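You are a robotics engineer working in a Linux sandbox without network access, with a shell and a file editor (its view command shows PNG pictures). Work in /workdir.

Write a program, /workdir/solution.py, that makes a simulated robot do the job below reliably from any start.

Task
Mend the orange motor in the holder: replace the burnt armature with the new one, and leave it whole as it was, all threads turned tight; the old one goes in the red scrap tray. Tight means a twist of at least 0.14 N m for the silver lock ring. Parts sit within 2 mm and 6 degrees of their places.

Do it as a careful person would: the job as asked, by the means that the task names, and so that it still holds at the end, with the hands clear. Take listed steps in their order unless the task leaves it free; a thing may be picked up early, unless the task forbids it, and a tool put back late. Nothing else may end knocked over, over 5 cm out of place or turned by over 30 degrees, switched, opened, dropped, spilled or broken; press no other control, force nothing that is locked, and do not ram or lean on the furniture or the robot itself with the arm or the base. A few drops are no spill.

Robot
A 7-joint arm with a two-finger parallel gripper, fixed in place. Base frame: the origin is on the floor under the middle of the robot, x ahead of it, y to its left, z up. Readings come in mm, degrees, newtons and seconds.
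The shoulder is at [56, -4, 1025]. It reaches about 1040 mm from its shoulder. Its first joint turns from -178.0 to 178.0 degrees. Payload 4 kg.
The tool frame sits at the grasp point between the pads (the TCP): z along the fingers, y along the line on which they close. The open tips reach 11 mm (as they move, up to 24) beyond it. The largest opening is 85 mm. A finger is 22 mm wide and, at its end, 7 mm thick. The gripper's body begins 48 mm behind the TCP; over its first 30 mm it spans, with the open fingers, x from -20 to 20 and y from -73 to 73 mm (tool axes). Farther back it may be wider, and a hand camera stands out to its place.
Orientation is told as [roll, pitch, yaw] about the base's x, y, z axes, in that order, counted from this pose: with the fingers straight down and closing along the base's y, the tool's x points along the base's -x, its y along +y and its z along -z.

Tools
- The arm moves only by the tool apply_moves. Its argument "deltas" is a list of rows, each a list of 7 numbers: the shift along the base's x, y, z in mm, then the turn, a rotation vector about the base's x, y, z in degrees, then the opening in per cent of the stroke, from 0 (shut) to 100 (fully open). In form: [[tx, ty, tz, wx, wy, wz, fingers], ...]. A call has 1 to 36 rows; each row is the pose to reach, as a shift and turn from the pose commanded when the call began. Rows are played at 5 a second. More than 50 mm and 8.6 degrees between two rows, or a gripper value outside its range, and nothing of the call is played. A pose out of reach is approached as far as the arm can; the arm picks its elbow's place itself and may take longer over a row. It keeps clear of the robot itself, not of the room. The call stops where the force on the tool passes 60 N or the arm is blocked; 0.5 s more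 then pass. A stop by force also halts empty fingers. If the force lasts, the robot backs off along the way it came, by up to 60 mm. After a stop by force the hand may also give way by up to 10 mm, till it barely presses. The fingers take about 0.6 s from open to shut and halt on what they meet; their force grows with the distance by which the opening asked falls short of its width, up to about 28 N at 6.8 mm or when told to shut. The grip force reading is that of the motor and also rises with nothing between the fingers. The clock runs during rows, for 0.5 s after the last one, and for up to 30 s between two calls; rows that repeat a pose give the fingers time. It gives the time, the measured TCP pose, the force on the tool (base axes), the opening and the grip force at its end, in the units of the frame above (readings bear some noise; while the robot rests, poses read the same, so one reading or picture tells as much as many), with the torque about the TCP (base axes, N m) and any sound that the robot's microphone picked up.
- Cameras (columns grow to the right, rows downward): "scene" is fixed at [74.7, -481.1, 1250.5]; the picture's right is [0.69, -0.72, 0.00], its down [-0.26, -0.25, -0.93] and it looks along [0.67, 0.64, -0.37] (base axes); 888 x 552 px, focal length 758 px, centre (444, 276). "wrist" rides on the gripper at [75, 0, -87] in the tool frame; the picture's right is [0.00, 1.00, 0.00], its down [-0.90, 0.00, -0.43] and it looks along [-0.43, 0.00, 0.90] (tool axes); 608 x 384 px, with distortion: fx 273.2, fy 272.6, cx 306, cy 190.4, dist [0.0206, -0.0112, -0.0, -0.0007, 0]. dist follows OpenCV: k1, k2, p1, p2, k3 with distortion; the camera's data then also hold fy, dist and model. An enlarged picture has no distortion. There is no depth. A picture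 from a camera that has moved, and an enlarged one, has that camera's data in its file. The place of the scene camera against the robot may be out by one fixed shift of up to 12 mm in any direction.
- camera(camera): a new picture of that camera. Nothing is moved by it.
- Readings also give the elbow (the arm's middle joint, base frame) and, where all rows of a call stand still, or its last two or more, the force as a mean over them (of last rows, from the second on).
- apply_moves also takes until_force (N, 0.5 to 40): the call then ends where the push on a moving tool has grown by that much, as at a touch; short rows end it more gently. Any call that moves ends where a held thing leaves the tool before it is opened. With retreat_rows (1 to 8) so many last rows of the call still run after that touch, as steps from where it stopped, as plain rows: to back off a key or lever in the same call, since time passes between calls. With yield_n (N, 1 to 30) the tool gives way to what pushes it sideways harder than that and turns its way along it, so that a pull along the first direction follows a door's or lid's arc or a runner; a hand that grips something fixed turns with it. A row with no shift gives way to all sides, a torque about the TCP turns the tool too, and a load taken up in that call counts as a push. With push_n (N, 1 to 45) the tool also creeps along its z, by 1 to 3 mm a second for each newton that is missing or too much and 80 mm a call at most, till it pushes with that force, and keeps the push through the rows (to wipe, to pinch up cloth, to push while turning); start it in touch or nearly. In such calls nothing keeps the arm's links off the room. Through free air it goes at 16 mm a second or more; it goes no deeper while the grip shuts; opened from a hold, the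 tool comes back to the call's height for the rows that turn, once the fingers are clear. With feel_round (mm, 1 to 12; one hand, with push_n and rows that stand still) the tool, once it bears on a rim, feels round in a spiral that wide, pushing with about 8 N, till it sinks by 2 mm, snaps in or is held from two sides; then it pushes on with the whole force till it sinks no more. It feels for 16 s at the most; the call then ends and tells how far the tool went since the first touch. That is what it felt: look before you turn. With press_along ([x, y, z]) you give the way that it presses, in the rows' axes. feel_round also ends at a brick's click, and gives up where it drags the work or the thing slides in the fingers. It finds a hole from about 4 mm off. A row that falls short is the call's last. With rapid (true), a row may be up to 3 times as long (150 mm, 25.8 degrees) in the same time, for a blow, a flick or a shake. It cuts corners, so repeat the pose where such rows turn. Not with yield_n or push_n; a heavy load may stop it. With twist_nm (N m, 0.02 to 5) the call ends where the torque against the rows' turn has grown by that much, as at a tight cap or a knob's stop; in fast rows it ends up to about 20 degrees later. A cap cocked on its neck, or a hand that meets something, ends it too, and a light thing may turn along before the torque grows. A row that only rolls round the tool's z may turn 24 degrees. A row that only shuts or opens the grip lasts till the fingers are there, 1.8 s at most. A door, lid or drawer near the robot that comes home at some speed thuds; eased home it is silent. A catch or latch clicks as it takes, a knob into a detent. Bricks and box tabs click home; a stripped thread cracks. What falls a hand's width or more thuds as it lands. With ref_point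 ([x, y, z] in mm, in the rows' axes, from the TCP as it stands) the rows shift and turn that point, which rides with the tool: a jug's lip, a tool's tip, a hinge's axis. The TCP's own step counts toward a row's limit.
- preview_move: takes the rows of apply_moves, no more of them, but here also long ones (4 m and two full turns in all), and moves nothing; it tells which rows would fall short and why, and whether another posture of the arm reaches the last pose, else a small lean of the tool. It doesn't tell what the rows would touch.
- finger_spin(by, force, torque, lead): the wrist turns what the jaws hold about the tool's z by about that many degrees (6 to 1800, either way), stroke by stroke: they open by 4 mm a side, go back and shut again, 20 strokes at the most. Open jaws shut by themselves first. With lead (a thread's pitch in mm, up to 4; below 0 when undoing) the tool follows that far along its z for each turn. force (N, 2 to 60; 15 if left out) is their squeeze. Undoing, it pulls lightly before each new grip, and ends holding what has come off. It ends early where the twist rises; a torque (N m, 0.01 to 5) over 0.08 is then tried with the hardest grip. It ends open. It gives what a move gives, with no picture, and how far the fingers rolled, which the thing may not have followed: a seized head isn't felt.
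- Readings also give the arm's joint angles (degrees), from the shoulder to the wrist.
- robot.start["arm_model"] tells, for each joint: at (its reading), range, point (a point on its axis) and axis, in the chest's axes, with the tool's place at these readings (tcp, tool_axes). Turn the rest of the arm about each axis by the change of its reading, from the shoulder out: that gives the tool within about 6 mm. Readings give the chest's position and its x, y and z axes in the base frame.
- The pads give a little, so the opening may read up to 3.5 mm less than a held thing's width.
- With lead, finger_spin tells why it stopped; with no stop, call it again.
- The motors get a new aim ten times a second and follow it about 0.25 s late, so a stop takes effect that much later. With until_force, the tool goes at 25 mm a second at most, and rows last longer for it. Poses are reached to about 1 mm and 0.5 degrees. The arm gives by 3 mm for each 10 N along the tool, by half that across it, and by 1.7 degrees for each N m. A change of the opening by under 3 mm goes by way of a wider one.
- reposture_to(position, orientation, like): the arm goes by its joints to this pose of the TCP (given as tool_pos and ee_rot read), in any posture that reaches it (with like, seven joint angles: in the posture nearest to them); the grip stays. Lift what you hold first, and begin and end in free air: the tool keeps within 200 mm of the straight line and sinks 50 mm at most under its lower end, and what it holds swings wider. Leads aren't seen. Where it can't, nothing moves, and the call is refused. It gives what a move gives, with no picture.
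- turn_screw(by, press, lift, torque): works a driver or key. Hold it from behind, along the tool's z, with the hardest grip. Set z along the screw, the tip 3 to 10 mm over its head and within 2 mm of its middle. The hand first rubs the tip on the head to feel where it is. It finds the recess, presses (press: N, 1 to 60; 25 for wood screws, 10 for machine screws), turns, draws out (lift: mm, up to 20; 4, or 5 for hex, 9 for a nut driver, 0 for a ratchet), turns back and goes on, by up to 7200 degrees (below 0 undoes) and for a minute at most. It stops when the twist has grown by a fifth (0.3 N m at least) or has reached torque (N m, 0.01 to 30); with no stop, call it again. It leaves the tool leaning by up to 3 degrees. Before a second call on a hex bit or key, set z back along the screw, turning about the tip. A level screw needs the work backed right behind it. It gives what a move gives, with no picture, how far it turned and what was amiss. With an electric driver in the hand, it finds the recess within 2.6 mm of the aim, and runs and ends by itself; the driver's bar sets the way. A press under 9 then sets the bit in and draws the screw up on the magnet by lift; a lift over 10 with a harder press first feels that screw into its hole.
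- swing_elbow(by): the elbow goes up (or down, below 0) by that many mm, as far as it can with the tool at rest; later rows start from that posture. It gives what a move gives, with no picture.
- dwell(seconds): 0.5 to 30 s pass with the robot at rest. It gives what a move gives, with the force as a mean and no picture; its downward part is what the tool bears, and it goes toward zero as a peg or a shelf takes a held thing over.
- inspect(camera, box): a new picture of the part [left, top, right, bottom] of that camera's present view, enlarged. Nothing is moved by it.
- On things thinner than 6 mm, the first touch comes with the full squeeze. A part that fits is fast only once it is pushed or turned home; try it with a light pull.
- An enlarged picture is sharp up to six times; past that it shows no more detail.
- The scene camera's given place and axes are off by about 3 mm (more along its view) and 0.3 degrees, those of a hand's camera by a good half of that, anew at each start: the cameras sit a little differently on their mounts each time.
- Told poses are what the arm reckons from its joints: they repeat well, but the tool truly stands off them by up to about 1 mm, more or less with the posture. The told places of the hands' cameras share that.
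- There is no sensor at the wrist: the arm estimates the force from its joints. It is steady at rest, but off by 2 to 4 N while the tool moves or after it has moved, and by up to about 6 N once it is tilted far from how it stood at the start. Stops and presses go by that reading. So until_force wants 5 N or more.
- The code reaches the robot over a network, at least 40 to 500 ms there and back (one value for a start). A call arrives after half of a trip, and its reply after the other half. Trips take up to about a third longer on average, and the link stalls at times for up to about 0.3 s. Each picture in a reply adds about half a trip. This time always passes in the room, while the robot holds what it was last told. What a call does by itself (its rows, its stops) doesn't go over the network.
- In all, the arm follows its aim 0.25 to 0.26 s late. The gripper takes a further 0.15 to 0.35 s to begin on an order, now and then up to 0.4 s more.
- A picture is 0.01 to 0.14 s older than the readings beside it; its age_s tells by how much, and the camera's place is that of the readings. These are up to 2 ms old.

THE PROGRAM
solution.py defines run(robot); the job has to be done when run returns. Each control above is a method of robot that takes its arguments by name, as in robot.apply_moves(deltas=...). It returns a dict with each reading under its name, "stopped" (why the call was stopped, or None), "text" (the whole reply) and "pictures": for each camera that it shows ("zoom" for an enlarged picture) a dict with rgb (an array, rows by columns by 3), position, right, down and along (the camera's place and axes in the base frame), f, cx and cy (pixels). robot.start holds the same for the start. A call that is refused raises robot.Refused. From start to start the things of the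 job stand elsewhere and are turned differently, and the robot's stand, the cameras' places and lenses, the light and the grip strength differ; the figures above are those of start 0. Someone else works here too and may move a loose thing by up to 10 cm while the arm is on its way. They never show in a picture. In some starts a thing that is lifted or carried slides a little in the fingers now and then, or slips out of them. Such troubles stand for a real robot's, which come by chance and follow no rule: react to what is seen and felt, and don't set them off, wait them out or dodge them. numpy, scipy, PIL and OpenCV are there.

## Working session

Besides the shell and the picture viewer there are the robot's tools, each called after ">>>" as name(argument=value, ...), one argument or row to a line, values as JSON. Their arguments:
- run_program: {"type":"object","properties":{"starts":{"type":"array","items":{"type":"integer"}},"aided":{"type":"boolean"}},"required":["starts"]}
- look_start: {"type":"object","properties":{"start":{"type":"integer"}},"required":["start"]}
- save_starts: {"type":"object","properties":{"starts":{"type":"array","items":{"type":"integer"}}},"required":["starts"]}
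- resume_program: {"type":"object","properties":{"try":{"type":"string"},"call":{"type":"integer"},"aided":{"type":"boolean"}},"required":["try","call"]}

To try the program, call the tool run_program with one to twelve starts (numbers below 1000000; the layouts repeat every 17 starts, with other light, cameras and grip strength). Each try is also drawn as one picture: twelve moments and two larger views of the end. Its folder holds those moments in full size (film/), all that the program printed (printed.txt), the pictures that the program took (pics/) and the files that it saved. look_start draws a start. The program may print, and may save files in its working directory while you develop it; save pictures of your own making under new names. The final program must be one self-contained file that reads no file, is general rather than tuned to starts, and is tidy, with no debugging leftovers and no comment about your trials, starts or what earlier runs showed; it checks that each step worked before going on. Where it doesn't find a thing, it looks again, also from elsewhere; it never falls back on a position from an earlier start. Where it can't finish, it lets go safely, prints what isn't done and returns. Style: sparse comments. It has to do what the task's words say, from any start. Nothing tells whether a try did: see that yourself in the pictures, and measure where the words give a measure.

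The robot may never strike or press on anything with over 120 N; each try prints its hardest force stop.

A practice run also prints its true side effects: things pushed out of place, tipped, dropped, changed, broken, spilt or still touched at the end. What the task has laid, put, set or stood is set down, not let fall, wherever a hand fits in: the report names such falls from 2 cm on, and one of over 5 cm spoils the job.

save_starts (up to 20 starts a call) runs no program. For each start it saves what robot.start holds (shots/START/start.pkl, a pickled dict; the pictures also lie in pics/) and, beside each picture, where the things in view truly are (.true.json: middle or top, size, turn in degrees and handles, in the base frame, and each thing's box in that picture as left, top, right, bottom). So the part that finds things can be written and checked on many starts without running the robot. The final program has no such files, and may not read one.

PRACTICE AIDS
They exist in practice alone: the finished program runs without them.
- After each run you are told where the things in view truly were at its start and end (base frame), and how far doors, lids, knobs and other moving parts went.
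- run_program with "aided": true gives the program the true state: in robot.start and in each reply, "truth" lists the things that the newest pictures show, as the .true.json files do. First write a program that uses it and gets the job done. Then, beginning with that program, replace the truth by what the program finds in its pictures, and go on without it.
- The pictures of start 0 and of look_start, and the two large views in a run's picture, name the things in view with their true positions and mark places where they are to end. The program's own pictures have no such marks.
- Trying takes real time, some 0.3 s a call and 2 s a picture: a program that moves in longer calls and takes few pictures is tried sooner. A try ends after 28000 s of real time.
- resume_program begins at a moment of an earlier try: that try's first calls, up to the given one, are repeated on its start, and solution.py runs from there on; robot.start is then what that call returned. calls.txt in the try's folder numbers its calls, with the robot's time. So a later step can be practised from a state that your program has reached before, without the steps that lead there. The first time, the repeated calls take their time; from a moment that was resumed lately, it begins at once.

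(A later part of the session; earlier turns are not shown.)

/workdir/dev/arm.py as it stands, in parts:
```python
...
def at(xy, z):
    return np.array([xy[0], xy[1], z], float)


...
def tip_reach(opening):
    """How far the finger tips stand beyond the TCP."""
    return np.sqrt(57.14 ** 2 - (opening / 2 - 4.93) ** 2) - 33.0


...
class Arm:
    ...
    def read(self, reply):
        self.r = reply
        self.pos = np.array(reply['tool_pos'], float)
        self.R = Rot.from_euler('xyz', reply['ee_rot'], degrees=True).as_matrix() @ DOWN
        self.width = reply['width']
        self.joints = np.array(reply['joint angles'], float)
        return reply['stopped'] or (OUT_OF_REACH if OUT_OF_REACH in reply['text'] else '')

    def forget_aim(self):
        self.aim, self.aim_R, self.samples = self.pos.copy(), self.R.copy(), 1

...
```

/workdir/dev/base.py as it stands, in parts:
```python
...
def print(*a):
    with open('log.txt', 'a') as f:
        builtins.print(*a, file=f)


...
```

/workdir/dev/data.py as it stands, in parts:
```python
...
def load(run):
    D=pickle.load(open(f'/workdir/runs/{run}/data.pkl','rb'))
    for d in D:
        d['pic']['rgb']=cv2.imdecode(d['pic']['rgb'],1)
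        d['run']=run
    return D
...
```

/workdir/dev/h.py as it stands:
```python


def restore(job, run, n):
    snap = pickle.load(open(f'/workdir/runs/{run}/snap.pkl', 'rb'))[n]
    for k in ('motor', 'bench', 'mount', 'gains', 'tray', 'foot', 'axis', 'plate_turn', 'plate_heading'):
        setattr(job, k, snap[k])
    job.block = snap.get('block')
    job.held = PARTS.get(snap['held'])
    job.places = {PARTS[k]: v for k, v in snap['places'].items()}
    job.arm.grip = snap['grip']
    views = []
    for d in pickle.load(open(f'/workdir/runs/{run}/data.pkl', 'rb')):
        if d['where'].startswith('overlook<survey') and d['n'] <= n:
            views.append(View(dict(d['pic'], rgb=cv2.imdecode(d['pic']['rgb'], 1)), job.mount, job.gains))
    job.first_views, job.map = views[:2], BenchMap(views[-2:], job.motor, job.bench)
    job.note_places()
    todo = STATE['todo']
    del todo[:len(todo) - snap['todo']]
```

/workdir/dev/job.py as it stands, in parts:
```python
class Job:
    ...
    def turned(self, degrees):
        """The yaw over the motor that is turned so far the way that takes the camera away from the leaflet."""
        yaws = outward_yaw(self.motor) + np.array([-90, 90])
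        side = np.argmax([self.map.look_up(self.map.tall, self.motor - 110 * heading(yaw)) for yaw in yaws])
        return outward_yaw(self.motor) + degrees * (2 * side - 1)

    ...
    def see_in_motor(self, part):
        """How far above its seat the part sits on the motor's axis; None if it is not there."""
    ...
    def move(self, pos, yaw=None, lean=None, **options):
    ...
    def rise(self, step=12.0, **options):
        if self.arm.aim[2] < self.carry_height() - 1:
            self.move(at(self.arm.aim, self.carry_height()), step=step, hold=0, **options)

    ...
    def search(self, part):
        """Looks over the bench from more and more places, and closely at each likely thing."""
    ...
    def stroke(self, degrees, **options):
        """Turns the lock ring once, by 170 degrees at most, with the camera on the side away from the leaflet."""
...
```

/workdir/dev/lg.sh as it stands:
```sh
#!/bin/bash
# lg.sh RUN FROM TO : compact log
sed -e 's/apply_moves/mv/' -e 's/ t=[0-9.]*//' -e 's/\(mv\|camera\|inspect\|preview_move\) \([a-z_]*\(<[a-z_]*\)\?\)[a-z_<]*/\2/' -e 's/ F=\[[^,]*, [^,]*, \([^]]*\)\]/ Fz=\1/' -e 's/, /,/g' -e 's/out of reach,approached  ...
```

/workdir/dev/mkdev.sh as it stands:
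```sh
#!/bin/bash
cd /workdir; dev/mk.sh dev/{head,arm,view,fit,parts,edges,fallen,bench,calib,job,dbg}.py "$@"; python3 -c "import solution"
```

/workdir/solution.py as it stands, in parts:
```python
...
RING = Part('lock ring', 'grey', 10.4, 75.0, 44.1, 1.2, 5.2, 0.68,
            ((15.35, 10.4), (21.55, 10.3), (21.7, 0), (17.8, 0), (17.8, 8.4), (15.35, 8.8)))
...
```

```bash
cd /workdir; ls runs | tail -40; ls runs/059_start419 runs/058_start504; grep -n "def stroke" -A45 dev/job.py; grep -n "def undo_ring" -A40 dev/job.py; tail -30 runs/059_start419/calls.txt | cut -c1-260
```

```text
052_start403
052_start404
052_start405
052_start406
052_start407
052_start408
052_start409
052_start410
052_start411
053_start119
053_start121
053_start134
053_start14
053_start208
053_start230
053_start246
053_start410
054_start230
055_start230
056_start230
057_start230
058_start121
058_start500
058_start501
058_start502
058_start503
058_start504
058_start505
059_start412
059_start413
059_start414
059_start415
059_start416
059_start417
059_start418
059_start419
059_start420
059_start421
059_start422
059_start423
runs/058_start504:
calls.txt
data.pkl
film
film.png
log.txt
pics
printed.txt
snap.pkl
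solution.py

runs/059_start419:
calls.txt
film
film.png
pics
printed.txt
solution.py
677:    def stroke(self, degrees, **options):
678-        """Turns the lock ring once, by 170 degrees at most, with the camera on the side away from the leaflet."""
679-        pos = at(self.motor, self.bench + RING.seat + 2 + tip_reach(RING.width))
680-        yaw = sorted(self.turned(end) for end in (-20, 150))[degrees > 0]
681-        if self.arm.aim[2] > pos[2] + 10:
682-            self.travel(at(self.motor, self.bench + 135), yaw, 0.0, RING.width + 20)
683-        self.move(pos, yaw, 0.0, opening=RING.width + 20, step=6.0)
684-        return self.arm.spin(by=degrees, force=40, lead=PITCH if degrees > 0 else -PITCH, **options)
685-
686-    def undo_ring(self):
687-        if self.see_in_motor(RING) is None:
688-            raise Trouble('the lock ring is not to be seen')
689-        for _ in range(20):
690-            if 'come off' in self.stroke(-170):
691-                self.arm.grip, self.held = 0.0, RING
692-                self.foot, self.axis = UP * (tip_reach(RING.width) - 1.5), -UP
693-                with suppress(Slipped):
694-                    self.move(at(self.motor, self.carry_height()), lean=0.0, step=4.0)
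695-                return
696-        raise Trouble('the lock ring does not come off')
697-
698-    def remove(self, part):
699-        for _ in range(TRIES):
700-            try:
701-                if not self.held:
702-                    rise = self.see_in_motor(part)
703-                    if rise is None:
704-                        return self.recover(part)
705-                    if part is PLATE and self.plate_heading is None:
706-                        self.plate_heading = self.plate_turn
707-                    self.take_from_motor(part, rise)
708-                if self.held:
709-                    near = self.park()
710-                    return None if part in self.places else self.recover(part, near)
711-            except Slipped:
712-                pass
713-        raise Trouble(f'the {part.name} cannot be taken off')
714-
715-    def discard(self):
716-        """An armature that slips into the tray is taken up again and laid down."""
717-        self.survey()
718-        for _ in range(TRIES):
719-            try:
720-                rise = self.see_in_motor(BURNT)
721-                if rise is None:
722-                    self.recover(BURNT, self.see_in_tray())
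686:    def undo_ring(self):
687-        if self.see_in_motor(RING) is None:
688-            raise Trouble('the lock ring is not to be seen')
689-        for _ in range(20):
690-            if 'come off' in self.stroke(-170):
691-                self.arm.grip, self.held = 0.0, RING
692-                self.foot, self.axis = UP * (tip_reach(RING.width) - 1.5), -UP
693-                with suppress(Slipped):
694-                    self.move(at(self.motor, self.carry_height()), lean=0.0, step=4.0)
695-                return
696-        raise Trouble('the lock ring does not come off')
697-
698-    def remove(self, part):
699-        for _ in range(TRIES):
700-            try:
701-                if not self.held:
702-                    rise = self.see_in_motor(part)
703-                    if rise is None:
704-                        return self.recover(part)
705-                    if part is PLATE and self.plate_heading is None:
706-                        self.plate_heading = self.plate_turn
707-                    self.take_from_motor(part, rise)
708-                if self.held:
709-                    near = self.park()
710-                    return None if part in self.places else self.recover(part, near)
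711-            except Slipped:
712-                pass
713-        raise Trouble(f'the {part.name} cannot be taken off')
714-
715-    def discard(self):
716-        """An armature that slips into the tray is taken up again and laid down."""
717-        self.survey()
718-        for _ in range(TRIES):
719-            try:
720-                rise = self.see_in_motor(BURNT)
721-                if rise is None:
722-                    self.recover(BURNT, self.see_in_tray())
723-                else:
724-                    self.take_from_motor(BURNT, rise)
725-                if self.held:
726-                    self.scrap()
248 617.2 s apply_moves
249 618.6 s apply_moves
250 628.0 s finger_spin
251 633.4 s apply_moves
252 634.9 s apply_moves
253 644.6 s finger_spin
254 649.9 s apply_moves
255 651.3 s apply_moves
256 660.8 s finger_spin
257 666.0 s apply_moves
258 667.5 s apply_moves
259 677.0 s finger_spin
260 682.2 s apply_moves
261 683.7 s apply_moves
262 693.1 s finger_spin
263 698.4 s apply_moves
264 699.9 s apply_moves
265 711.2 s finger_spin
266 716.5 s apply_moves
267 718.0 s apply_moves
268 731.5 s finger_spin
269 733.2 s apply_moves
270 746.6 s finger_spin
271 749.5 s apply_moves
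272 751.4 s apply_moves
273 753.3 s apply_moves
274 753.7 s inspect
275 755.2 s apply_moves
276 757.9 s apply_moves
277 758.4 s camera
```

```bash
cd /workdir; grep -n "finger_spin" runs/058_start504/log.txt | cut -c1-330; echo; grep -n "finger_spin" runs/058_start502/log.txt | cut -c1-330; cat dev/dbg.py | head -120
```

```text
52:44 t=99.5 finger_spin stroke<undo_ring [lock ring] pos=[679.9, 4.0, 859.1] rot=[0.2, 0.2, -159.8] F=[2.2, 3.1, 1.3] w=64.9 q=[-2, 52, -6, 61, 6, 68, 17] !! fingers rolled: -170.0 | strokes: 3
55:47 t=118.6 finger_spin stroke<undo_ring [lock ring] pos=[679.9, 3.9, 859.3] rot=[0.2, 0.0, -159.2] F=[0.5, 2.6, 1.1] w=64.9 q=[-2, 52, -6, 61, 5, 68, 17] !! fingers rolled: -170.0 | strokes: 2
58:50 t=137.4 finger_spin stroke<undo_ring [lock ring] pos=[679.9, 3.9, 858.8] rot=[0.2, -0.1, -159.4] F=[0.2, 1.0, 0.6] w=64.9 q=[-2, 52, -6, 60, 5, 68, 17] !! fingers rolled: -170.0 | strokes: 2
61:53 t=156.3 finger_spin stroke<undo_ring [lock ring] pos=[679.8, 3.8, 859.0] rot=[0.2, -0.1, -159.4] F=[0.4, -0.1, 0.4] w=64.9 q=[-2, 52, -6, 61, 5, 68, 17] !! fingers rolled: -170.0 | strokes: 2
64:56 t=174.9 finger_spin stroke<undo_ring [lock ring] pos=[680.3, 4.3, 858.8] rot=[0.0, -0.2, -159.4] F=[1.2, 0.3, 0.8] w=64.9 q=[-2, 52, -6, 60, 5, 68, 18] !! fingers rolled: -170.0 | strokes: 2
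67:59 t=193.4 finger_spin stroke<undo_ring [lock ring] pos=[680.4, 4.2, 858.7] rot=[0.2, 0.2, -159.3] F=[0.1, 0.8, 0.0] w=64.9 q=[-2, 52, -6, 61, 5, 68, 18] !! fingers rolled: -170.0 | strokes: 2
70:62 t=209.7 finger_spin stroke<undo_ring [lock ring] pos=[679.7, 3.8, 863.3] rot=[0.2, 0.0, -159.3] F=[1.3, -0.2, 0.3] w=43.9 q=[-2, 51, -6, 60, 5, 68, 18] !! fingers rolled: -170.0 | strokes: 2 | stopped: it has come off its thread and is still held MOVED lock ring [680.0, 5.0, 848.0] yaw 19.0 tilt 0
375:275 t=613.6 finger_spin stroke<tighten_ring [lock ring] pos=[679.4, 4.0, 857.8] rot=[0.0, -0.1, 30.9] F=[-0.2, 0.3, 3.0] w=64.9 q=[17, 55, 40, 62, -34, 73, -130] !! fingers rolled: 170.0 | strokes: 2
378:278 t=629.6 finger_spin stroke<tighten_ring [lock ring] pos=[679.8, 4.3, 858.0] rot=[-0.2, 0.0, 30.5] F=[1.1, 0.3, 3.2] w=64.9 q=[15, 54, 35, 62, -29, 72, -133] !! fingers rolled: 170.0 | strokes: 2
381:281 t=645.7 finger_spin stroke<tighten_ring [lock ring] pos=[680.0, 4.2, 857.8] rot=[0.0, 0.3, 30.7] F=[2.9, -1.3, 2.6] w=64.9 q=[15, 54, 34, 61, -29, 72, -133] !! fingers rolled: 170.0 | strokes: 2
384:284 t=661.9 finger_spin stroke<tighten_ring [lock ring] pos=[680.1, 4.2, 857.6] rot=[0.0, -0.2, 30.8] F=[0.9, -0.2, 0.9] w=64.9 q=[15, 54, 34, 62, -29, 71, -133] !! fingers rolled: 170.0 | strokes: 2
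387:287 t=678.0 finger_spin stroke<tighten_ring [lock ring] pos=[679.5, 3.9, 858.1] rot=[-0.2, -0.1, 30.5] F=[0.2, 1.3, 1.7] w=64.9 q=[15, 54, 34, 62, -28, 71, -133] !! fingers rolled: 170.0 | strokes: 2
390:290 t=693.9 finger_spin stroke<tighten_ring [lock ring] pos=[680.2, 4.2, 857.7] rot=[0.1, 0.0, 30.9] F=[1.7, 1.1, 1.3] w=64.9 q=[15, 54, 34, 62, -28, 72, -133] !! fingers rolled: 170.0 | strokes: 2
393:293 t=716.0 finger_spin stroke<tighten_ring [lock ring] pos=[679.7, 4.0, 857.7] rot=[-0.3, 0.2, 125.3] F=[-0.3, -0.4, 2.3] w=65.1 q=[6, 51, 12, 62, -10, 68, -49] !! fingers rolled: 69.0 | strokes: 3 | stopped: the twist at the wrist rose to the torque asked for
395:295 t=732.9 finger_spin stroke<tighten_ring [lock ring] pos=[679.6, 4.1, 858.5] rot=[0.0, 0.1, -168.7] F=[2.3, 1.3, 3.0] w=64.9 q=[-1, 51, -3, 61, 2, 68, 10] !! fingers rolled: 2.0 | strokes: 2 | stopped: the twist at the wrist rose to the torque asked for

53:45 t=98.8 finger_spin stroke<undo_ring [lock ring] pos=[629.1, 5.3, 859.6] rot=[0.1, 0.1, -160.0] F=[0.8, -0.8, 1.2] w=65.3 q=[3, 44, 5, 75, -4, 60, 22] !! fingers rolled: -170.0 | strokes: 3
56:48 t=117.1 finger_spin stroke<undo_ring [lock ring] pos=[629.7, 5.5, 859.6] rot=[0.1, 0.0, -159.0] F=[0.5, -0.6, -0.6] w=64.7 q=[2, 45, 4, 75, -3, 60, 23] !! fingers rolled: -170.0 | strokes: 2
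59:51 t=135.4 finger_spin stroke<undo_ring [lock ring] pos=[629.4, 5.4, 859.1] rot=[0.3, -0.1, -159.4] F=[0.4, -1.1, -0.3] w=64.7 q=[1, 45, 1, 75, -1, 60, 21] !! fingers rolled: -170.0 | strokes: 2
62:54 t=153.9 finger_spin stroke<undo_ring [lock ring] pos=[629.4, 5.6, 859.0] rot=[0.3, -0.1, -159.1] F=[0.6, -0.5, 0.6] w=65.3 q=[0, 45, 0, 75, 1, 60, 20] !! fingers rolled: -170.0 | strokes: 2
65:57 t=172.5 finger_spin stroke<undo_ring [lock ring] pos=[629.2, 5.2, 859.3] rot=[0.0, 0.1, -159.2] F=[0.8, -2.0, -0.6] w=64.7 q=[-1, 45, -2, 75, 2, 60, 19] !! fingers rolled: -170.0 | strokes: 2
68:60 t=191.3 finger_spin stroke<undo_ring [lock ring] pos=[629.3, 5.3, 859.6] rot=[0.2, -0.1, -159.1] F=[-0.6, -2.3, -0.3] w=64.7 q=[-1, 45, -3, 75, 3, 61, 19] !! fingers rolled: -170.0 | strokes: 2
71:63 t=207.4 finger_spin stroke<undo_ring [lock ring] pos=[630.0, 5.5, 865.0] rot=[0.3, 0.0, -159.0] F=[-0.2, -0.7, -0.8] w=43.9 q=[-1, 44, -4, 74, 3, 61, 18] !! fingers rolled: -170.0 | strokes: 2 | stopped: it has come off its thread and is still held MOVED lock ring [630.0, 5.0, 849.0] yaw 18.0 tilt 0
356:264 t=587.6 finger_spin stroke<tighten_ring [lock ring] pos=[629.3, 5.5, 858.1] rot=[0.0, 0.0, 30.7] F=[0.9, -1.7, 0.5] w=64.7 q=[25, 52, 49, 76, -39, 69, -123] !! fingers rolled: 170.0 | strokes: 2
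359:267 t=603.3 finger_spin stroke<tighten_ring [lock ring] pos=[629.0, 5.2, 858.2] rot=[-0.1, 0.0, 31.0] F=[1.8, -1.9, 1.1] w=65.3 q=[22, 49, 42, 76, -33, 67, -126] !! fingers rolled: 170.0 | strokes: 2
362:270 t=619.7 finger_spin stroke<tighten_ring [lock ring] pos=[629.4, 5.4, 858.3] rot=[-0.1, -0.1, 31.1] F=[0.9, -1.0, 0.0] w=64.7 q=[20, 48, 38, 76, -30, 66, -128] !! fingers rolled: 170.0 | strokes: 2
365:273 t=635.9 finger_spin stroke<tighten_ring [lock ring] pos=[628.9, 5.1, 858.4] rot=[0.1, 0.0, 30.9] F=[-0.8, -1.5, -0.2] w=64.7 q=[20, 48, 38, 76, -30, 66, -128] !! fingers rolled: 170.0 | strokes: 2
368:276 t=652.0 finger_spin stroke<tighten_ring [lock ring] pos=[628.5, 4.9, 858.0] rot=[0.0, 0.0, 30.9] F=[0.1, -1.2, 0.8] w=65.3 q=[20, 48, 37, 76, -30, 65, -128] !! fingers rolled: 170.0 | strokes: 2
371:279 t=668.2 finger_spin stroke<tighten_ring [lock ring] pos=[629.3, 5.3, 857.9] rot=[-0.1, 0.1, 31.0] F=[0.2, -1.3, 0.8] w=64.7 q=[20, 48, 37, 76, -30, 65, -128] !! fingers rolled: 170.0 | strokes: 2
374:282 t=692.6 finger_spin stroke<tighten_ring [lock ring] pos=[629.7, 5.6, 858.8] rot=[0.1, -0.2, 102.0] F=[0.7, -0.9, -0.3] w=64.7 q=[11, 46, 20, 75, -16, 62, -67] !! fingers rolled: 135.0 | strokes: 3 | stopped: the twist at the wrist rose to the torque asked for
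376:284 t=709.4 finger_spin stroke<tighten_ring [lock ring] pos=[630.2, 5.8, 859.3] rot=[0.2, -0.1, -161.5] F=[-0.2, -1.6, -0.8] w=64.7 q=[-2, 45, -5, 74, 4, 61, 15] !! fingers rolled: 1.0 | strokes: 2 | stopped: the twist at the wrist rose to the torque asked for


import builtins, pickle, traceback, sys
TRUTH, DATA, STATE, SNAP = {}, [], {}, {}
KEYS = {'silver lock ring': 'lock ring', 'blue end bell': 'end bell', 'cream shaft spacer': 'spacer', 'green brush plate': 'brush plate',
        'burnt armature': 'burnt armature', 'new armature': 'new armature', 'red scrap tray': 'tray', 'beech block': 'block', 'motor leaflet': 'leaflet'}
PARTS = {p.name: p for p in (RING, BELL, SPACER, PLATE, NEW, BURNT)}


def short(x):
    if isinstance(x, (np.ndarray, float)):
        return np.round(x, 2).tolist()
    if isinstance(x, (tuple, list)):
        return [short(y) for y in x]
    return x.name if isinstance(x, Part) else x if isinstance(x, (str, int, bool, dict, np.generic, type(None))) else '_'


def log(*a):
    with open('log.txt', 'a') as f:
        builtins.print(*[short(x) for x in a], file=f)


def traced(f, name):
    def inner(*a, **k):
        out = f(*a, **k)
        log('   >', name, [x for x in a if isinstance(x, Part)], out)
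        return out
    return inner


def snapshot(job):
    return dict(motor=job.motor, bench=job.bench, mount=job.mount, gains=job.gains, tray=job.tray, block=job.block, foot=job.foot, axis=job.axis,
                plate_turn=job.plate_turn, plate_heading=job.plate_heading, held=job.held and job.held.name,
                places={p.name: xy for p, xy in job.places.items()}, todo=len(STATE['todo']), grip=job.arm.grip)


class Spy:
    def __init__(self, robot):
        self._r, self.start, self.Refused, self.n = robot, robot.start, robot.Refused, 0
        if 'wrist' not in (self.start.get('pictures') or {}):
            self.start = dict(self.start, pictures=robot.camera(camera='wrist')['pictures'])
        self.note('start', {}, robot.start)

    def note(self, name, kw, r):
        job = STATE.get('job')
        frames = []
        f = sys._getframe()
        while f:
            if isinstance(f.f_locals.get('self'), Job) and f.f_code.co_name not in ('inner', 'mend', 'move', 'zoom', 'close_up', 'look'):
                frames.append(f.f_code.co_name)
                if isinstance(f.f_locals.get('part'), Part):
                    STATE['part'] = f.f_locals['part'].name
            f = f.f_back
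        where = '<'.join(frames)
        moved = []
        for t in r.get('truth', []):
            k = KEYS.get(t['name'])
            if k and 'centre' in t:
                old = TRUTH.get(k)
                if old is None or np.abs(np.subtract(old['centre'], t['centre'])).max() > 1.5 or abs(old.get('tilt', 0) - t.get('tilt', 0)) > 2:
                    moved.append(k)
                TRUTH[k] = t
        held = job.held.name if job and job.held else None
        line = f"{self.n} t={r.get('clock', '')} {name} {where} [{STATE.get('part')}]"
        if name == 'preview_move':
            line += ' ' + r['text'].replace('\n', ' | ')[:300]
        elif 'tool_pos' in r and name not in ('camera', 'inspect'):
            line += f" pos={r['tool_pos']} rot={r['ee_rot']} F={r['contact_force']} w={r['width']} q={[round(q) for q in r['joint angles']]}"
            skip = ('chest', 'elbow', 'joint', 'clock', 'tool_pos', 'ee_rot', 'contact_force', 'wrist_torque', 'width', 'grip_force', 'mean force')
            extra = ' | '.join(l for l in r['text'].splitlines() if not l.startswith(skip))
            extra = extra.replace("the force on the tool changed by as much as was asked; the commanded pose now lies on the row's line, as far along as the tool got", 'TOUCH')
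            if extra:
                line += ' !! ' + extra
            if held in TRUTH and any(KEYS.get(t['name']) == held for t in r.get('truth', [])):
                R = Rot.from_euler('xyz', r['ee_rot'], degrees=True).as_matrix() @ DOWN
                line += f" HELD {held} {np.round(R.T @ (np.array(TRUTH[held]['centre']) - r['tool_pos']), 1).tolist()} tilt {TRUTH[held].get('tilt')}"
        for k in moved:
            if k != held:
                line += f" MOVED {k} {TRUTH[k]['centre']} yaw {TRUTH[k].get('yaw')} tilt {TRUTH[k].get('tilt')}"
        log(line)
        if job:
            SNAP[self.n] = snapshot(job)
        if name in ('camera', 'inspect') and job:
            pic = dict(next(iter(r['pictures'].values())))
            pic['rgb'] = cv2.imencode('.png', np.asarray(pic['rgb'], np.uint8))[1]
            DATA.append(dict(snapshot(job), n=self.n, where=where, pic=pic, truth=dict(TRUTH), pos=job.arm.pos, R=job.arm.R, width=job.arm.width,
                             part=STATE.get('part')))

    def __getattr__(self, name):
        def call(**kw):
            r = getattr(self._r, name)(**kw)
            self.n += 1
            self.note(name, kw, r)
            return r
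        return call


for _n in ('fit_outline', 'tower_heading', 'solve_mount', 'fit_fallen', 'identify'):
    globals()[_n] = traced(globals()[_n], _n)
for _n in ('see_in_motor', 'lower_to', 'free_spot', 'spot_is_bare', 'choose_grasp', 'see_in_tray', 'clues', 'best_reachable', 'back_off'):
    setattr(Job, _n, traced(getattr(Job, _n), _n))
_detour = Job.detour


def _logged_detour(self, *a):
    via = _detour(self, *a)
    if via is not None:
        log('   > detour', via)
    return via


Job.detour = _logged_detour
_fit_held = fit_held


def fit_held(view, part, foot, axes, pivot, higher):
    f, a, m = _fit_held(view, part, foot, axes, pivot, higher)
    log('   > fit_held', part, 'shift', axes.T @ (f - foot), 'pitch', float(np.degrees(np.arcsin(axes[:, 0] @ a[:, 2]))), 'match', m / part.clear)
    return f, a, m
```

```bash
cd /workdir; cat > /tmp/ringyaw.py <<'E'
import pickle,sys,re
for run in sys.argv[1:]:
    try: D=pickle.load(open(f'runs/{run}/data.pkl','rb'))
    except Exception as e: print(run,e); continue
    last=None; out=[]
    for d in D:
        t=d['truth'].get('lock ring')
        if t:
            k=(tuple(t['centre']),t.get('yaw'))
            if k!=last: out.append(f"{d['n']}:{t['centre'][2]}/{t.get('yaw')}")
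            last=k
    L=[l for l in open(f'runs/{run}/log.txt') if 'finger_spin' in l and 'tighten' in l]
    rolled=[re.search(r'fingers rolled: (-?[\d.]+)',l).group(1)+('T' if 'torque' in l else '') for l in L]
    print(run,' '.join(out),'|',' '.join(r.replace('.0','') for r in rolled))
E
python3 /tmp/ringyaw.py 058_start{121,500,501,502,503,504,505} 053_start{119,134,14,208,246,410} $(ls runs | grep '^04[02]_'); bash dev/lg.sh 058_start504 262 275 260; bash dev/lg.sh 058_start502 252 264 260
```

```text
058_start121 4:840.0/-90.0 66:890.0/0.0 72:765.0/0.0 285:888.0/0.0 291:843.0/0.0 320:840.0/-105.0 | 170 170 170 170 170 170 135T 1T
058_start500 4:840.0/-90.0 67:890.0/-92.0 73:765.0/-93.0 237:765.0/-39.0 261:904.0/-135.0 271:782.0/-140.0 290:905.0/-137.0 291:906.0/-138.0 296:765.0/-137.0 309:889.0/-108.0 312:857.0/-108.0 321:843.0/-107.0 350:840.0/155.0 | 170 170 170 170 170 170 135T 1T
058_start501 4:840.0/-90.0 67:889.0/26.0 73:765.0/26.0 253:888.0/-4.0 259:843.0/-5.0 288:840.0/-103.0 | 170 170 170 170 170 170 146T 1T
058_start502 4:840.0/-90.0 67:889.0/-77.0 73:765.0/-77.0 253:888.0/-22.0 259:843.0/-22.0 288:840.0/-124.0 | 170 170 170 170 170 170 135T 1T
058_start503 4:840.0/-135.0 66:890.0/-106.0 72:765.0/-107.0 253:888.0/-83.0 259:843.0/-83.0 288:840.0/-101.0 | 170 170 170 170 170 170 77T 9T
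058_start504 4:840.0/-90.0 66:890.0/14.0 72:765.0/14.0 264:888.0/7.0 270:843.0/7.0 299:840.0/4.0 | 170 170 170 170 170 170 69T 2T
058_start505 4:840.0/-90.0 66:890.0/-16.0 67:890.0/-16.0 72:765.0/-17.0 290:888.0/-9.0 296:843.0/-13.0 325:840.0/-11.0 | 170 170 170 170 170 170 68T 9T
053_start119 4:840.0/-90.0 66:889.0/-75.0 72:765.0/-74.0 239:885.0/1.0 245:843.0/1.0 274:840.0/-102.0 | 170 170 170 170 170 170 135T 1T
053_start134 4:840.0/-90.0 67:890.0/-134.0 73:765.0/-134.0 236:886.0/2.0 242:843.0/2.0 271:840.0/-101.0 | 170 170 170 170 170 170 135T 1T
053_start14 4:840.0/-90.0 67:890.0/-80.0 73:765.0/-80.0 253:888.0/-114.0 259:843.0/-113.0 291:840.0/-116.0 | 170 170 170 170 170 170 170 8T 2T
053_start208 4:840.0/-135.0 66:889.0/-64.0 72:765.0/-64.0 236:765.0/-60.0 257:887.0/-6.0 263:843.0/-6.0 292:840.0/-105.0 | 170 170 170 170 170 170 135T 2T
053_start246 4:840.0/-90.0 67:889.0/29.0 73:765.0/28.0 236:887.0/-2.0 242:843.0/-2.0 271:840.0/-106.0 | 170 170 170 170 170 170 135T 1T
053_start410 4:840.0/-90.0 66:890.0/-1.0 72:765.0/-1.0 258:765.0/-2.0 279:889.0/-30.0 287:843.0/-30.0 316:840.0/-135.0 | 170 170 170 170 170 170 135T 1T
040_start142 3:840.0/-90.0 62:849.0/19.0 66:889.0/-1.0 72:765.0/-1.0 234:888.0/-5.0 240:843.0/-5.0 269:840.0/-103.0 | 170 170 170 170 170 170 135T 1T
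040_start143 3:840.0/-90.0 63:849.0/21.0 67:890.0/-88.0 73:765.0/-88.0 237:888.0/-110.0 240:854.0/-111.0 244:855.0/-110.0 251:843.0/-112.0 280:840.0/153.0 | 170 170 170 170 170 170 135T 2T
040_start144 3:840.0/-90.0 63:848.0/19.0 67:890.0/-76.0 73:765.0/-76.0 236:887.0/-110.0 242:843.0/-110.0 271:840.0/148.0 | 170 170 170 170 170 170 136T 1T
040_start145 3:840.0/-90.0 62:848.0/18.0 66:889.0/-62.0 72:765.0/-62.0 242:887.0/-112.0 245:854.0/-111.0 252:843.0/-112.0 281:840.0/-114.0 | 170 170 170 170 170 170 76T 9T
040_start146 2:840.0/-135.0 61:849.0/-25.0 65:890.0/-105.0 71:765.0/-106.0 233:888.0/-142.0 236:854.0/-142.0 243:843.0/-142.0 272:840.0/119.0 | 170 170 170 170 170 170 135T 2T
040_start147 3:840.0/-90.0 63:849.0/19.0 67:889.0/14.0 73:765.0/14.0 235:889.0/7.0 241:843.0/7.0 270:840.0/-91.0 | 170 170 170 170 170 170 135T 1T
040_start148 3:840.0/-90.0 62:849.0/15.0 66:890.0/-19.0 72:765.0/-19.0 273:888.0/-87.0 279:843.0/-86.0 308:840.0/-83.0 | 170 170 170 170 170 170 96T 11T
040_start149 2:840.0/-45.0 62:849.0/63.0 66:890.0/88.0 72:765.0/88.0 229:765.0/87.0 250:895.0/52.0 256:843.0/52.0 285:840.0/-46.0 | 170 170 170 170 170 170 135T 1T
040_start150 3:840.0/-90.0 63:848.0/19.0 67:890.0/-76.0 73:765.0/-76.0 236:888.0/-21.0 239:854.0/-21.0 243:854.0/-21.0 250:843.0/-21.0 279:840.0/-120.0 | 170 170 170 170 170 170 135T 1T
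040_start151 3:840.0/-90.0 63:848.0/20.0 67:890.0/16.0 73:765.0/16.0 237:888.0/-6.0 245:843.0/-6.0 274:840.0/-107.0 | 170 170 170 170 170 170 135T 2T
040_start152 3:840.0/-90.0 64:848.0/18.0 68:890.0/-32.0 74:765.0/-32.0 244:888.0/-69.0 250:843.0/-70.0 279:840.0/-170.0 | 170 170 170 170 170 170 144T 1T
040_start153 3:840.0/-90.0 62:848.0/20.0 66:889.0/-75.0 72:765.0/-74.0 238:885.0/-96.0 244:843.0/-96.0 277:840.0/165.0 | 170 170 170 170 170 170 145T 60 60 1T
042_start152 4:840.0/-90.0 63:848.0/18.0 67:889.0/-17.0 73:765.0/-18.0 236:888.0/-85.0 239:857.0/-85.0 246:843.0/-85.0 277:840.0/173.0 | 170 170 170 170 170 170 136T 60 12T
042_start154 4:840.0/-90.0 64:849.0/19.0 68:889.0/-1.0 74:765.0/-1.0 238:887.0/-4.0 244:843.0/-4.0 273:840.0/-106.0 | 170 170 170 170 170 170 136T 1T
042_start155 4:840.0/-90.0 63:849.0/19.0 67:890.0/-1.0 73:765.0/-1.0 238:888.0/1.0 244:843.0/1.0 273:840.0/-102.0 | 170 170 170 170 170 170 135T 1T
042_start156 4:840.0/-90.0 63:848.0/19.0 67:889.0/-16.0 73:765.0/-16.0 236:888.0/-9.0 242:843.0/-9.0 273:840.0/-113.0 | 170 170 170 170 170 170 135T 26T 1T
042_start157 4:840.0/-135.0 63:848.0/-26.0 67:889.0/-46.0 73:765.0/-46.0 236:889.0/-67.0 242:843.0/-67.0 271:840.0/-167.0 | 170 170 170 170 170 170 136T 1T
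042_start158 4:840.0/-90.0 64:848.0/20.0 68:889.0/-75.0 74:765.0/-75.0 237:888.0/56.0 243:843.0/56.0 278:840.0/-45.0 | 170 170 170 170 170 170 146T 60 60 60 2T
042_start159 4:840.0/-90.0 63:849.0/19.0 67:890.0/-1.0 68:890.0/-1.0 73:765.0/0.0 269:888.0/-72.0 272:855.0/-72.0 279:843.0/-72.0 308:840.0/-172.0 | 170 170 170 170 170 170 135T 2T
042_start160 4:840.0/-90.0 64:848.0/21.0 68:890.0/-89.0 74:765.0/-88.0 239:888.0/-110.0 245:843.0/-110.0 274:840.0/152.0 | 170 170 170 170 170 170 135T 1T
042_start161 4:840.0/-90.0 64:848.0/19.0 68:890.0/-1.0 74:765.0/-1.0 237:888.0/-62.0 243:843.0/-62.0 274:840.0/-160.0 | 170 170 170 170 170 170 136T 21T 1T
042_start163 4:840.0/-135.0 63:849.0/-26.0 67:890.0/-76.0 73:765.0/-76.0 237:888.0/-158.0 240:854.0/-158.0 247:843.0/-158.0 280:840.0/100.0 | 170 170 170 170 170 170 135T 60 60 2T
042_start166 4:840.0/-45.0 64:848.0/66.0 68:890.0/90.0 74:765.0/90.0 237:888.0/-142.0 243:843.0/-142.0 272:840.0/116.0 | 170 170 170 170 170 170 135T 2T
042_start168 4:840.0/-90.0 63:849.0/21.0 67:890.0/-134.0 73:765.0/-134.0 236:888.0/-141.0 242:843.0/-141.0 271:840.0/115.0 | 170 170 170 170 170 170 135T 1T
262 rise<travel [lock ring] pos=[739.6,83.6,904.7] rot=[0.0,0.0,-172.9] Fz=0.3 w=43.9 q=[11,62,16,31,-14,89,4] HELD lock ring [0.6,-1.3,16.7] tilt 0
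263 travel<fit_in [lock ring] pos=[679.8,3.5,905.1] rot=[0.0,0.1,-179.4] Fz=2.2 w=43.9 q=[8,49,19,58,-15,75,9] HELD lock ring [0.2,-1.5,17.1] tilt 0
264 see_held<fit_in [lock ring]
   > fit_held lock ring shift [0.74,0.22,-0.27] pitch -1.89 match 0.95
265 fit_in<install [lock ring] pos=[680.2,3.6,891.8] rot=[0.0,0.1,-179.4] Fz=2.2 w=43.9 q=[8,50,19,59,-15,73,9] HELD lock ring [0.8,-1.4,16.8] tilt 0
266 lower_to<fit_in [lock ring] pos=[680.0,4.1,860.4] rot=[0.0,0.0,-179.4] Fz=3.8 w=43.9 q=[8,52,18,61,-15,69,9] !! stopped in row 23: TOUCH HELD lock ring [0.0,-0.9,17.4] tilt 0
   > lower_to [] -0.51
267 let_go<fit_in [lock ring] pos=[680.1,4.1,860.6] rot=[0.0,0.1,-179.4] Fz=3.7 w=58.0 q=[8,52,18,61,-15,69,9]
268 let_go<fit_in [lock ring] pos=[680.1,3.9,881.6] rot=[0.0,0.0,-179.4] Fz=0.3 w=58.0 q=[8,51,18,60,-15,72,9]
269 travel<see_in_motor [lock ring] pos=[679.7,3.5,895.3] rot=[0.0,0.1,-179.4] Fz=3.2 w=60.0 q=[8,50,18,59,-14,74,9]
270 see_in_motor<install [lock ring]
   > fit_outline ['lock ring'] [[680.3,3.59,838.87],0.48]
   > see_in_motor ['lock ring'] 4.2
271 rise<travel [lock ring] pos=[679.6,3.6,914.9] rot=[0.0,0.1,-179.4] Fz=-0.2 w=60.0 q=[8,49,18,57,-14,76,8]
272 travel<stroke [lock ring] pos=[679.7,3.6,915.4] rot=[0.0,0.0,-159.3] Fz=0.3 w=63.9 q=[6,49,14,56,-10,76,26]
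273 travel<stroke [lock ring] pos=[680.1,3.4,894.8] rot=[0.0,0.0,-159.3] Fz=3.4 w=63.9 q=[6,50,13,58,-11,73,27]
274 stroke<tighten_ring [lock ring] pos=[680.0,3.5,858.3] rot=[0.0,0.0,-159.3] Fz=3.8 w=63.9 q=[6,52,13,61,-11,68,27]
275 finger_spin stroke<tighten_ring [lock ring] pos=[679.4,4.0,857.8] rot=[0.0,-0.1,30.9] Fz=3.0 w=64.9 q=[17,55,40,62,-34,73,-130] !! fingers rolled: 170.0 | strokes: 2
252 travel<fit_in [lock ring] pos=[630.0,5.5,905.0] rot=[0.0,0.0,-179.3] Fz=0.7 w=43.9 q=[19,45,36,72,-26,71,18] HELD lock ring [-0.0,0.5,17.0] tilt 0
253 see_held<fit_in [lock ring]
   > fit_held lock ring shift [0.83,-0.04,-0.05] pitch -1.52 match 0.93
254 fit_in<install [lock ring] pos=[630.7,5.3,892.1] rot=[0.0,0.0,-179.3] Fz=1.0 w=43.9 q=[18,46,36,73,-26,69,19] HELD lock ring [-0.7,0.3,17.1] tilt 0
255 lower_to<fit_in [lock ring] pos=[630.6,5.6,861.1] rot=[0.0,0.0,-179.4] Fz=2.6 w=43.9 q=[18,48,34,75,-27,65,19] !! stopped in row 23: TOUCH HELD lock ring [-0.6,0.6,18.1] tilt 0
   > lower_to [] 0.05
256 let_go<fit_in [lock ring] pos=[631.1,4.7,861.0] rot=[0.0,0.0,-178.9] Fz=1.1 w=58.0 q=[18,48,34,75,-27,65,20]
257 let_go<fit_in [lock ring] pos=[631.6,5.4,881.9] rot=[0.0,0.0,-178.9] Fz=-0.1 w=58.0 q=[18,46,34,74,-26,68,19]
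258 travel<see_in_motor [lock ring] pos=[630.4,5.3,894.6] rot=[0.0,0.1,-178.8] Fz=0.6 w=60.1 q=[18,45,35,73,-26,69,19]
259 see_in_motor<install [lock ring]
   > fit_outline ['lock ring'] [[630.65,5.31,838.97],0.48]
   > see_in_motor ['lock ring'] 3.9
260 rise<travel [lock ring] pos=[630.2,5.1,915.7] rot=[0.0,0.1,-178.9] Fz=-1.0 w=60.1 q=[18,44,35,71,-25,72,18]
261 travel<stroke [lock ring] pos=[630.1,4.8,915.8] rot=[0.0,0.0,-159.1] Fz=0.0 w=64.0 q=[16,43,30,71,-21,71,35]
262 travel<stroke [lock ring] pos=[630.4,5.2,895.0] rot=[0.0,0.0,-159.1] Fz=1.8 w=64.0 q=[15,44,29,73,-21,68,36]
263 stroke<tighten_ring [lock ring] pos=[629.8,5.6,858.3] rot=[0.0,-0.1,-159.1] Fz=1.9 w=64.0 q=[16,47,29,76,-23,64,37]
264 finger_spin stroke<tighten_ring [lock ring] pos=[629.3,5.5,858.1] rot=[0.0,0.0,30.7] Fz=0.5 w=64.7 q=[25,52,49,76,-39,69,-123] !! fingers rolled: 170.0 | strokes: 2
```

```bash
cd /workdir; sed -n '120,170p' dev/dbg.py; grep -n "^def run" -A28 dev/job.py; grep -n "def spin" -A22 dev/arm.py; python3 - <<'E'
import pickle
D=pickle.load(open('runs/058_start504/data.pkl','rb'))
print(D[-2]['n'],D[-2]['truth']['lock ring'],D[-2]['truth']['end bell'])
E
```

```text
def run(robot):
    job = STATE['job'] = Job(Spy(robot))
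    todo = STATE['todo'] = job.steps()
    try:
        globals().get('dev_main', Job.mend)(job, todo)
        log('DONE')
    except Exception:
        log('FAILED', traceback.format_exc()[-900:])
        print('FAILED', traceback.format_exc()[-200:])
        try:
            job.look()
            job.back_off()
        except Exception:
            log(traceback.format_exc()[-300:])
    pickle.dump(DATA, open('data.pkl', 'wb'))
    pickle.dump(SNAP, open('snap.pkl', 'wb'))
154:    def spin(self, **options):
155-        stopped = self.read(self.robot.finger_spin(**options))
156-        self.forget_aim()
157-        return stopped
299 {'name': 'silver lock ring', 'centre': [680.0, 5.0, 840.0], 'size': [44.0, 44.0, 10.0], 'yaw': 4.0, 'tilt': 0, 'foot_top_z': [835.0, 845.0]} {'name': 'blue end bell', 'centre': [680.0, 5.0, 851.0], 'size': [35.0, 35.0, 22.0], 'yaw': -90.0, 'tilt': 0, 'foot_top_z': [840.0, 863.0]}
```

```bash
cd /workdir
cat > dev/r3.py <<'E'


def ring_state(job, tag):
    r = job.arm.r
    log('   ==', tag, 'ring', TRUTH.get('lock ring'), 'torque', r.get('wrist_torque'))


def twist_test(job, sign, limit, rows=30, step=2.0):
    arm = job.arm
    pos = at(job.motor, job.bench + RING.seat + 2 + tip_reach(RING.width))
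    job.move(pos, job.turned(65), 0.0, opening=RING.width + 20, step=6.0)
    arm.read(arm.robot.apply_moves(deltas=[[0, 0, 0, 0, 0, 0, 0]] * 6))
    ring_state(job, 'gripped')
    for k in range(rows):
        stopped = arm.read(arm.robot.apply_moves(deltas=[[0, 0, 0, 0, 0, -sign * step, 0]] * 3))
        ring_state(job, f'turn {sign * step * (k + 1)}')
    arm.read(arm.robot.apply_moves(deltas=[[0, 0, 0, 0, 0, 0, 75]] * 4))
    arm.forget_aim()


def dev_main(job, todo):
    restore(job, '058_start504', 274)
    job.arm.read(job.arm.robot.dwell(seconds=0.5))
    ring_state(job, 'begin')
    stops = 0
    for k in range(12):
        tight = 'torque' in job.stroke(60 if stops else 170, torque=0.3)
        ring_state(job, f'stroke {k}')
        stops += tight
        if stops > 1 and tight and abs(job.arm.r['fingers rolled']) < 15:
            break
    twist_test(job, 1, 0.6, rows=8)
    for torque in (0.3, 0.45, 0.6):
        job.stroke(150, torque=torque)
        ring_state(job, f'extra {torque}')
    twist_test(job, -1, 0.6, rows=12)
    job.arm.grip = 80.0
    job.rise(6.0)
    job.see_in_motor(RING)
E
bash dev/mkdev.sh dev/h.py dev/r3.py; sed -n 1,60p dev/arm.py; grep -n "def __init__" -A22 dev/job.py | head -40; grep -n "def turned" -A8 dev/job.py
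```

```text
def wrap(a, period=360.0):
    return (a + period / 2) % period - period / 2


def at(xy, z):
    return np.array([xy[0], xy[1], z], float)


def heading(degrees):
    return np.array([np.cos(np.radians(degrees)), np.sin(np.radians(degrees))])


def bearing(v):
    return np.degrees(np.arctan2(v[1], v[0]))


def gap(a, b):
    return float(np.hypot(a[0] - b[0], a[1] - b[1]))


def outward_yaw(xy):
    """The yaw that puts the hand's camera on the side away from the robot."""
    return bearing(np.asarray(xy[:2]) - SHOULDER[:2]) + 180


def posture(yaw, lean=0.0):
    """Tool axes for a yaw; a positive lean swings the fingers toward the camera's side."""
    return Rot.from_euler('z', yaw, degrees=True).as_matrix() @ DOWN @ Rot.from_euler('y', lean, degrees=True).as_matrix()


def tip_reach(opening):
    """How far the finger tips stand beyond the TCP."""
    return np.sqrt(57.14 ** 2 - (opening / 2 - 4.93) ** 2) - 33.0


def in_reach(pos, yaw, lean):
    span = np.linalg.norm(pos - WRIST_TO_TCP * posture(yaw, lean)[:, 2] - SHOULDER, axis=-1)
    return (span > WRIST_NEAREST) & (span < WRIST_FARTHEST)


def hand_outline(opening):
    """Points on the outside of the hand, its camera and the wrist, in the tool frame."""
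    t, h = tip_reach(opening), opening / 2
    side = [(11, h, t), (11, h + 8, t), (11, h + 14, t - 6), (11, h + 15, t - 36), (15, h + 30, t - 45),
            (18, h + 33, t - 58), (20, 25, -48), (20, 72, -72), (38, 25, -75), (60, 20, -110)]
    side += [(x, y, z) for x, y in ((47, 15), (33, 33), (15, 47)) for z in range(-130, -360, -25)]
    points = [(sx * x, sy * y, z) for x, y, z in side for sx in (-1, 0, 1) for sy in (-1, 1)]
    return np.array(points + [(x, y, z) for x, z in ((55, -90), (75, -83), (96, -76), (106, -98)) for y in (-23, 0, 23)], float)


class Arm:
    """Absolute moves on top of the robot's relative rows."""

    def __init__(self, robot):
        self.robot = robot
        self.read(robot.start)
        self.grip = min(100.0, self.width / 0.85)
        self.forget_aim()
4:    def __init__(self, robot):
5-        self.robot, self.arm = robot, Arm(robot)
6-        self.mount, self.gains, self.bench = np.zeros(6), 1.0, USUAL_BENCH
7-        self.motor = self.map = self.tray = self.block = self.first_views = None
8-        self.places = {}    # where parts stand on the bench
9-        self.grips = {}    # the yaw, lean and opening that are known to suit a part where it stands
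10-        self.yaws = {}    # the hand's yaw as it set the bell and the spacer down
11-        self.held = self.foot = self.axis = None    # the part in the fingers, with its foot and axis in the tool frame
12-        self.plate_turn = self.plate_heading = None    # the line of the brush towers, now and as it was in the motor
13-        self.misses = []    # the yaws and leans of the grips that have failed since the last good one
14-
15-    # Looking
16-
17-    def look(self):
18-        return View(self.robot.camera(camera='wrist')['pictures']['wrist'], self.mount, self.gains)
19-
20-    def zoom(self, point, span):
21-        v = EYE_AXES @ (self.arm.R.T @ (point - self.arm.pos) - EYE - self.mount[:3])
22-        lens = self.robot.start['pictures']['wrist']
23-        size = np.array(lens['rgb'].shape[1::-1], float)
24-        half = size / 2 * np.clip(lens['f'] * span / v[2] / size[1], 1 / 6, 1)
25-        middle = np.clip([lens['cx'], lens['cy']] + lens['f'] * v[:2] / v[2], half, size - half)
26-        box = [int(round(b)) for b in (*(middle - half), *(middle + half))]
77:    def turned(self, degrees):
78-        """The yaw over the motor that is turned so far the way that takes the camera away from the leaflet."""
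79-        yaws = outward_yaw(self.motor) + np.array([-90, 90])
80-        side = np.argmax([self.map.look_up(self.map.tall, self.motor - 110 * heading(yaw)) for yaw in yaws])
81-        return outward_yaw(self.motor) + degrees * (2 * side - 1)
82-
83-    def calibrate(self):
84-        """Finds the motor's axis, the bench's height and the camera's true place on the hand."""
85-        sightings, near = [], self.motor
```

>>> resume_program(
  try="058_start504",
  call=274,
  aided=true,
)

```text
start 504: the program ran to its end; ended at 831 s after 60 calls; force stops 0; side effects: none; picture: runs/060_start504/film.png
truly, at the start (base frame, mm): new armature middle [731.0, -76.0, 802.0], turned -83.0 degrees; blue end bell middle [680.0, 5.0, 851.0], turned -90.0 degrees; silver lock ring middle [680.0, 5.0, 840.0], turned -90.0 degrees; red scrap tray top [660.0, -230.0, 764.0], turned -93.0 degrees; red scrap tray middle [660.0, -230.0, 772.0], turned -93.0 degrees; beech block middle [731.0, -76.0, 770.0], turned -75.0 degrees
truly, at the end (base frame, mm): new armature middle [680.0, 5.0, 829.0], turned -84.0 degrees; blue end bell middle [680.0, 5.0, 851.0], turned -90.0 degrees; silver lock ring middle [680.0, 5.0, 840.0], turned 25.0 degrees; burnt armature middle [656.0, -220.0, 775.0], turned 177.0 degrees; red scrap tray top [660.0, -230.0, 764.0], turned -93.0 degrees; beech block middle [731.0, -75.0, 770.0], turned -75.0 degrees; insulating tape middle [845.0, -90.0, 769.0], turned 90.0 degrees; red scrap tray middle [660.0, -230.0, 772.0], turned -93.0 degrees; servo extension lead middle [959.0, 123.0, 761.0]; flat parts box lid middle [993.0, -67.0, 773.0], turned to -0.0 degrees (shut 0.0, open 170.0); flat parts box middle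 [993.0, -66.0, 765.0], turned 114.0 degrees; corner zip bag middle [945.0, 185.0, 761.0], turned 90.0 degrees; fan bag middle [993.0, -15.0, 762.0], turned 90.0 degrees; silver can motor middle [997.0, 80.0, 767.0], turned -10.0 degrees; purple speed controller middle [1006.0, 34.0, 765.0], turned 62.0 degrees; small red plug middle [991.0, -94.0, 762.0], turned 105.0 degrees
truly, parts that move: flat parts box lid turns from 0 (shut) to 170 (open) degrees: -0 at the start, -0 to -0 on the way, -0 at the end
```

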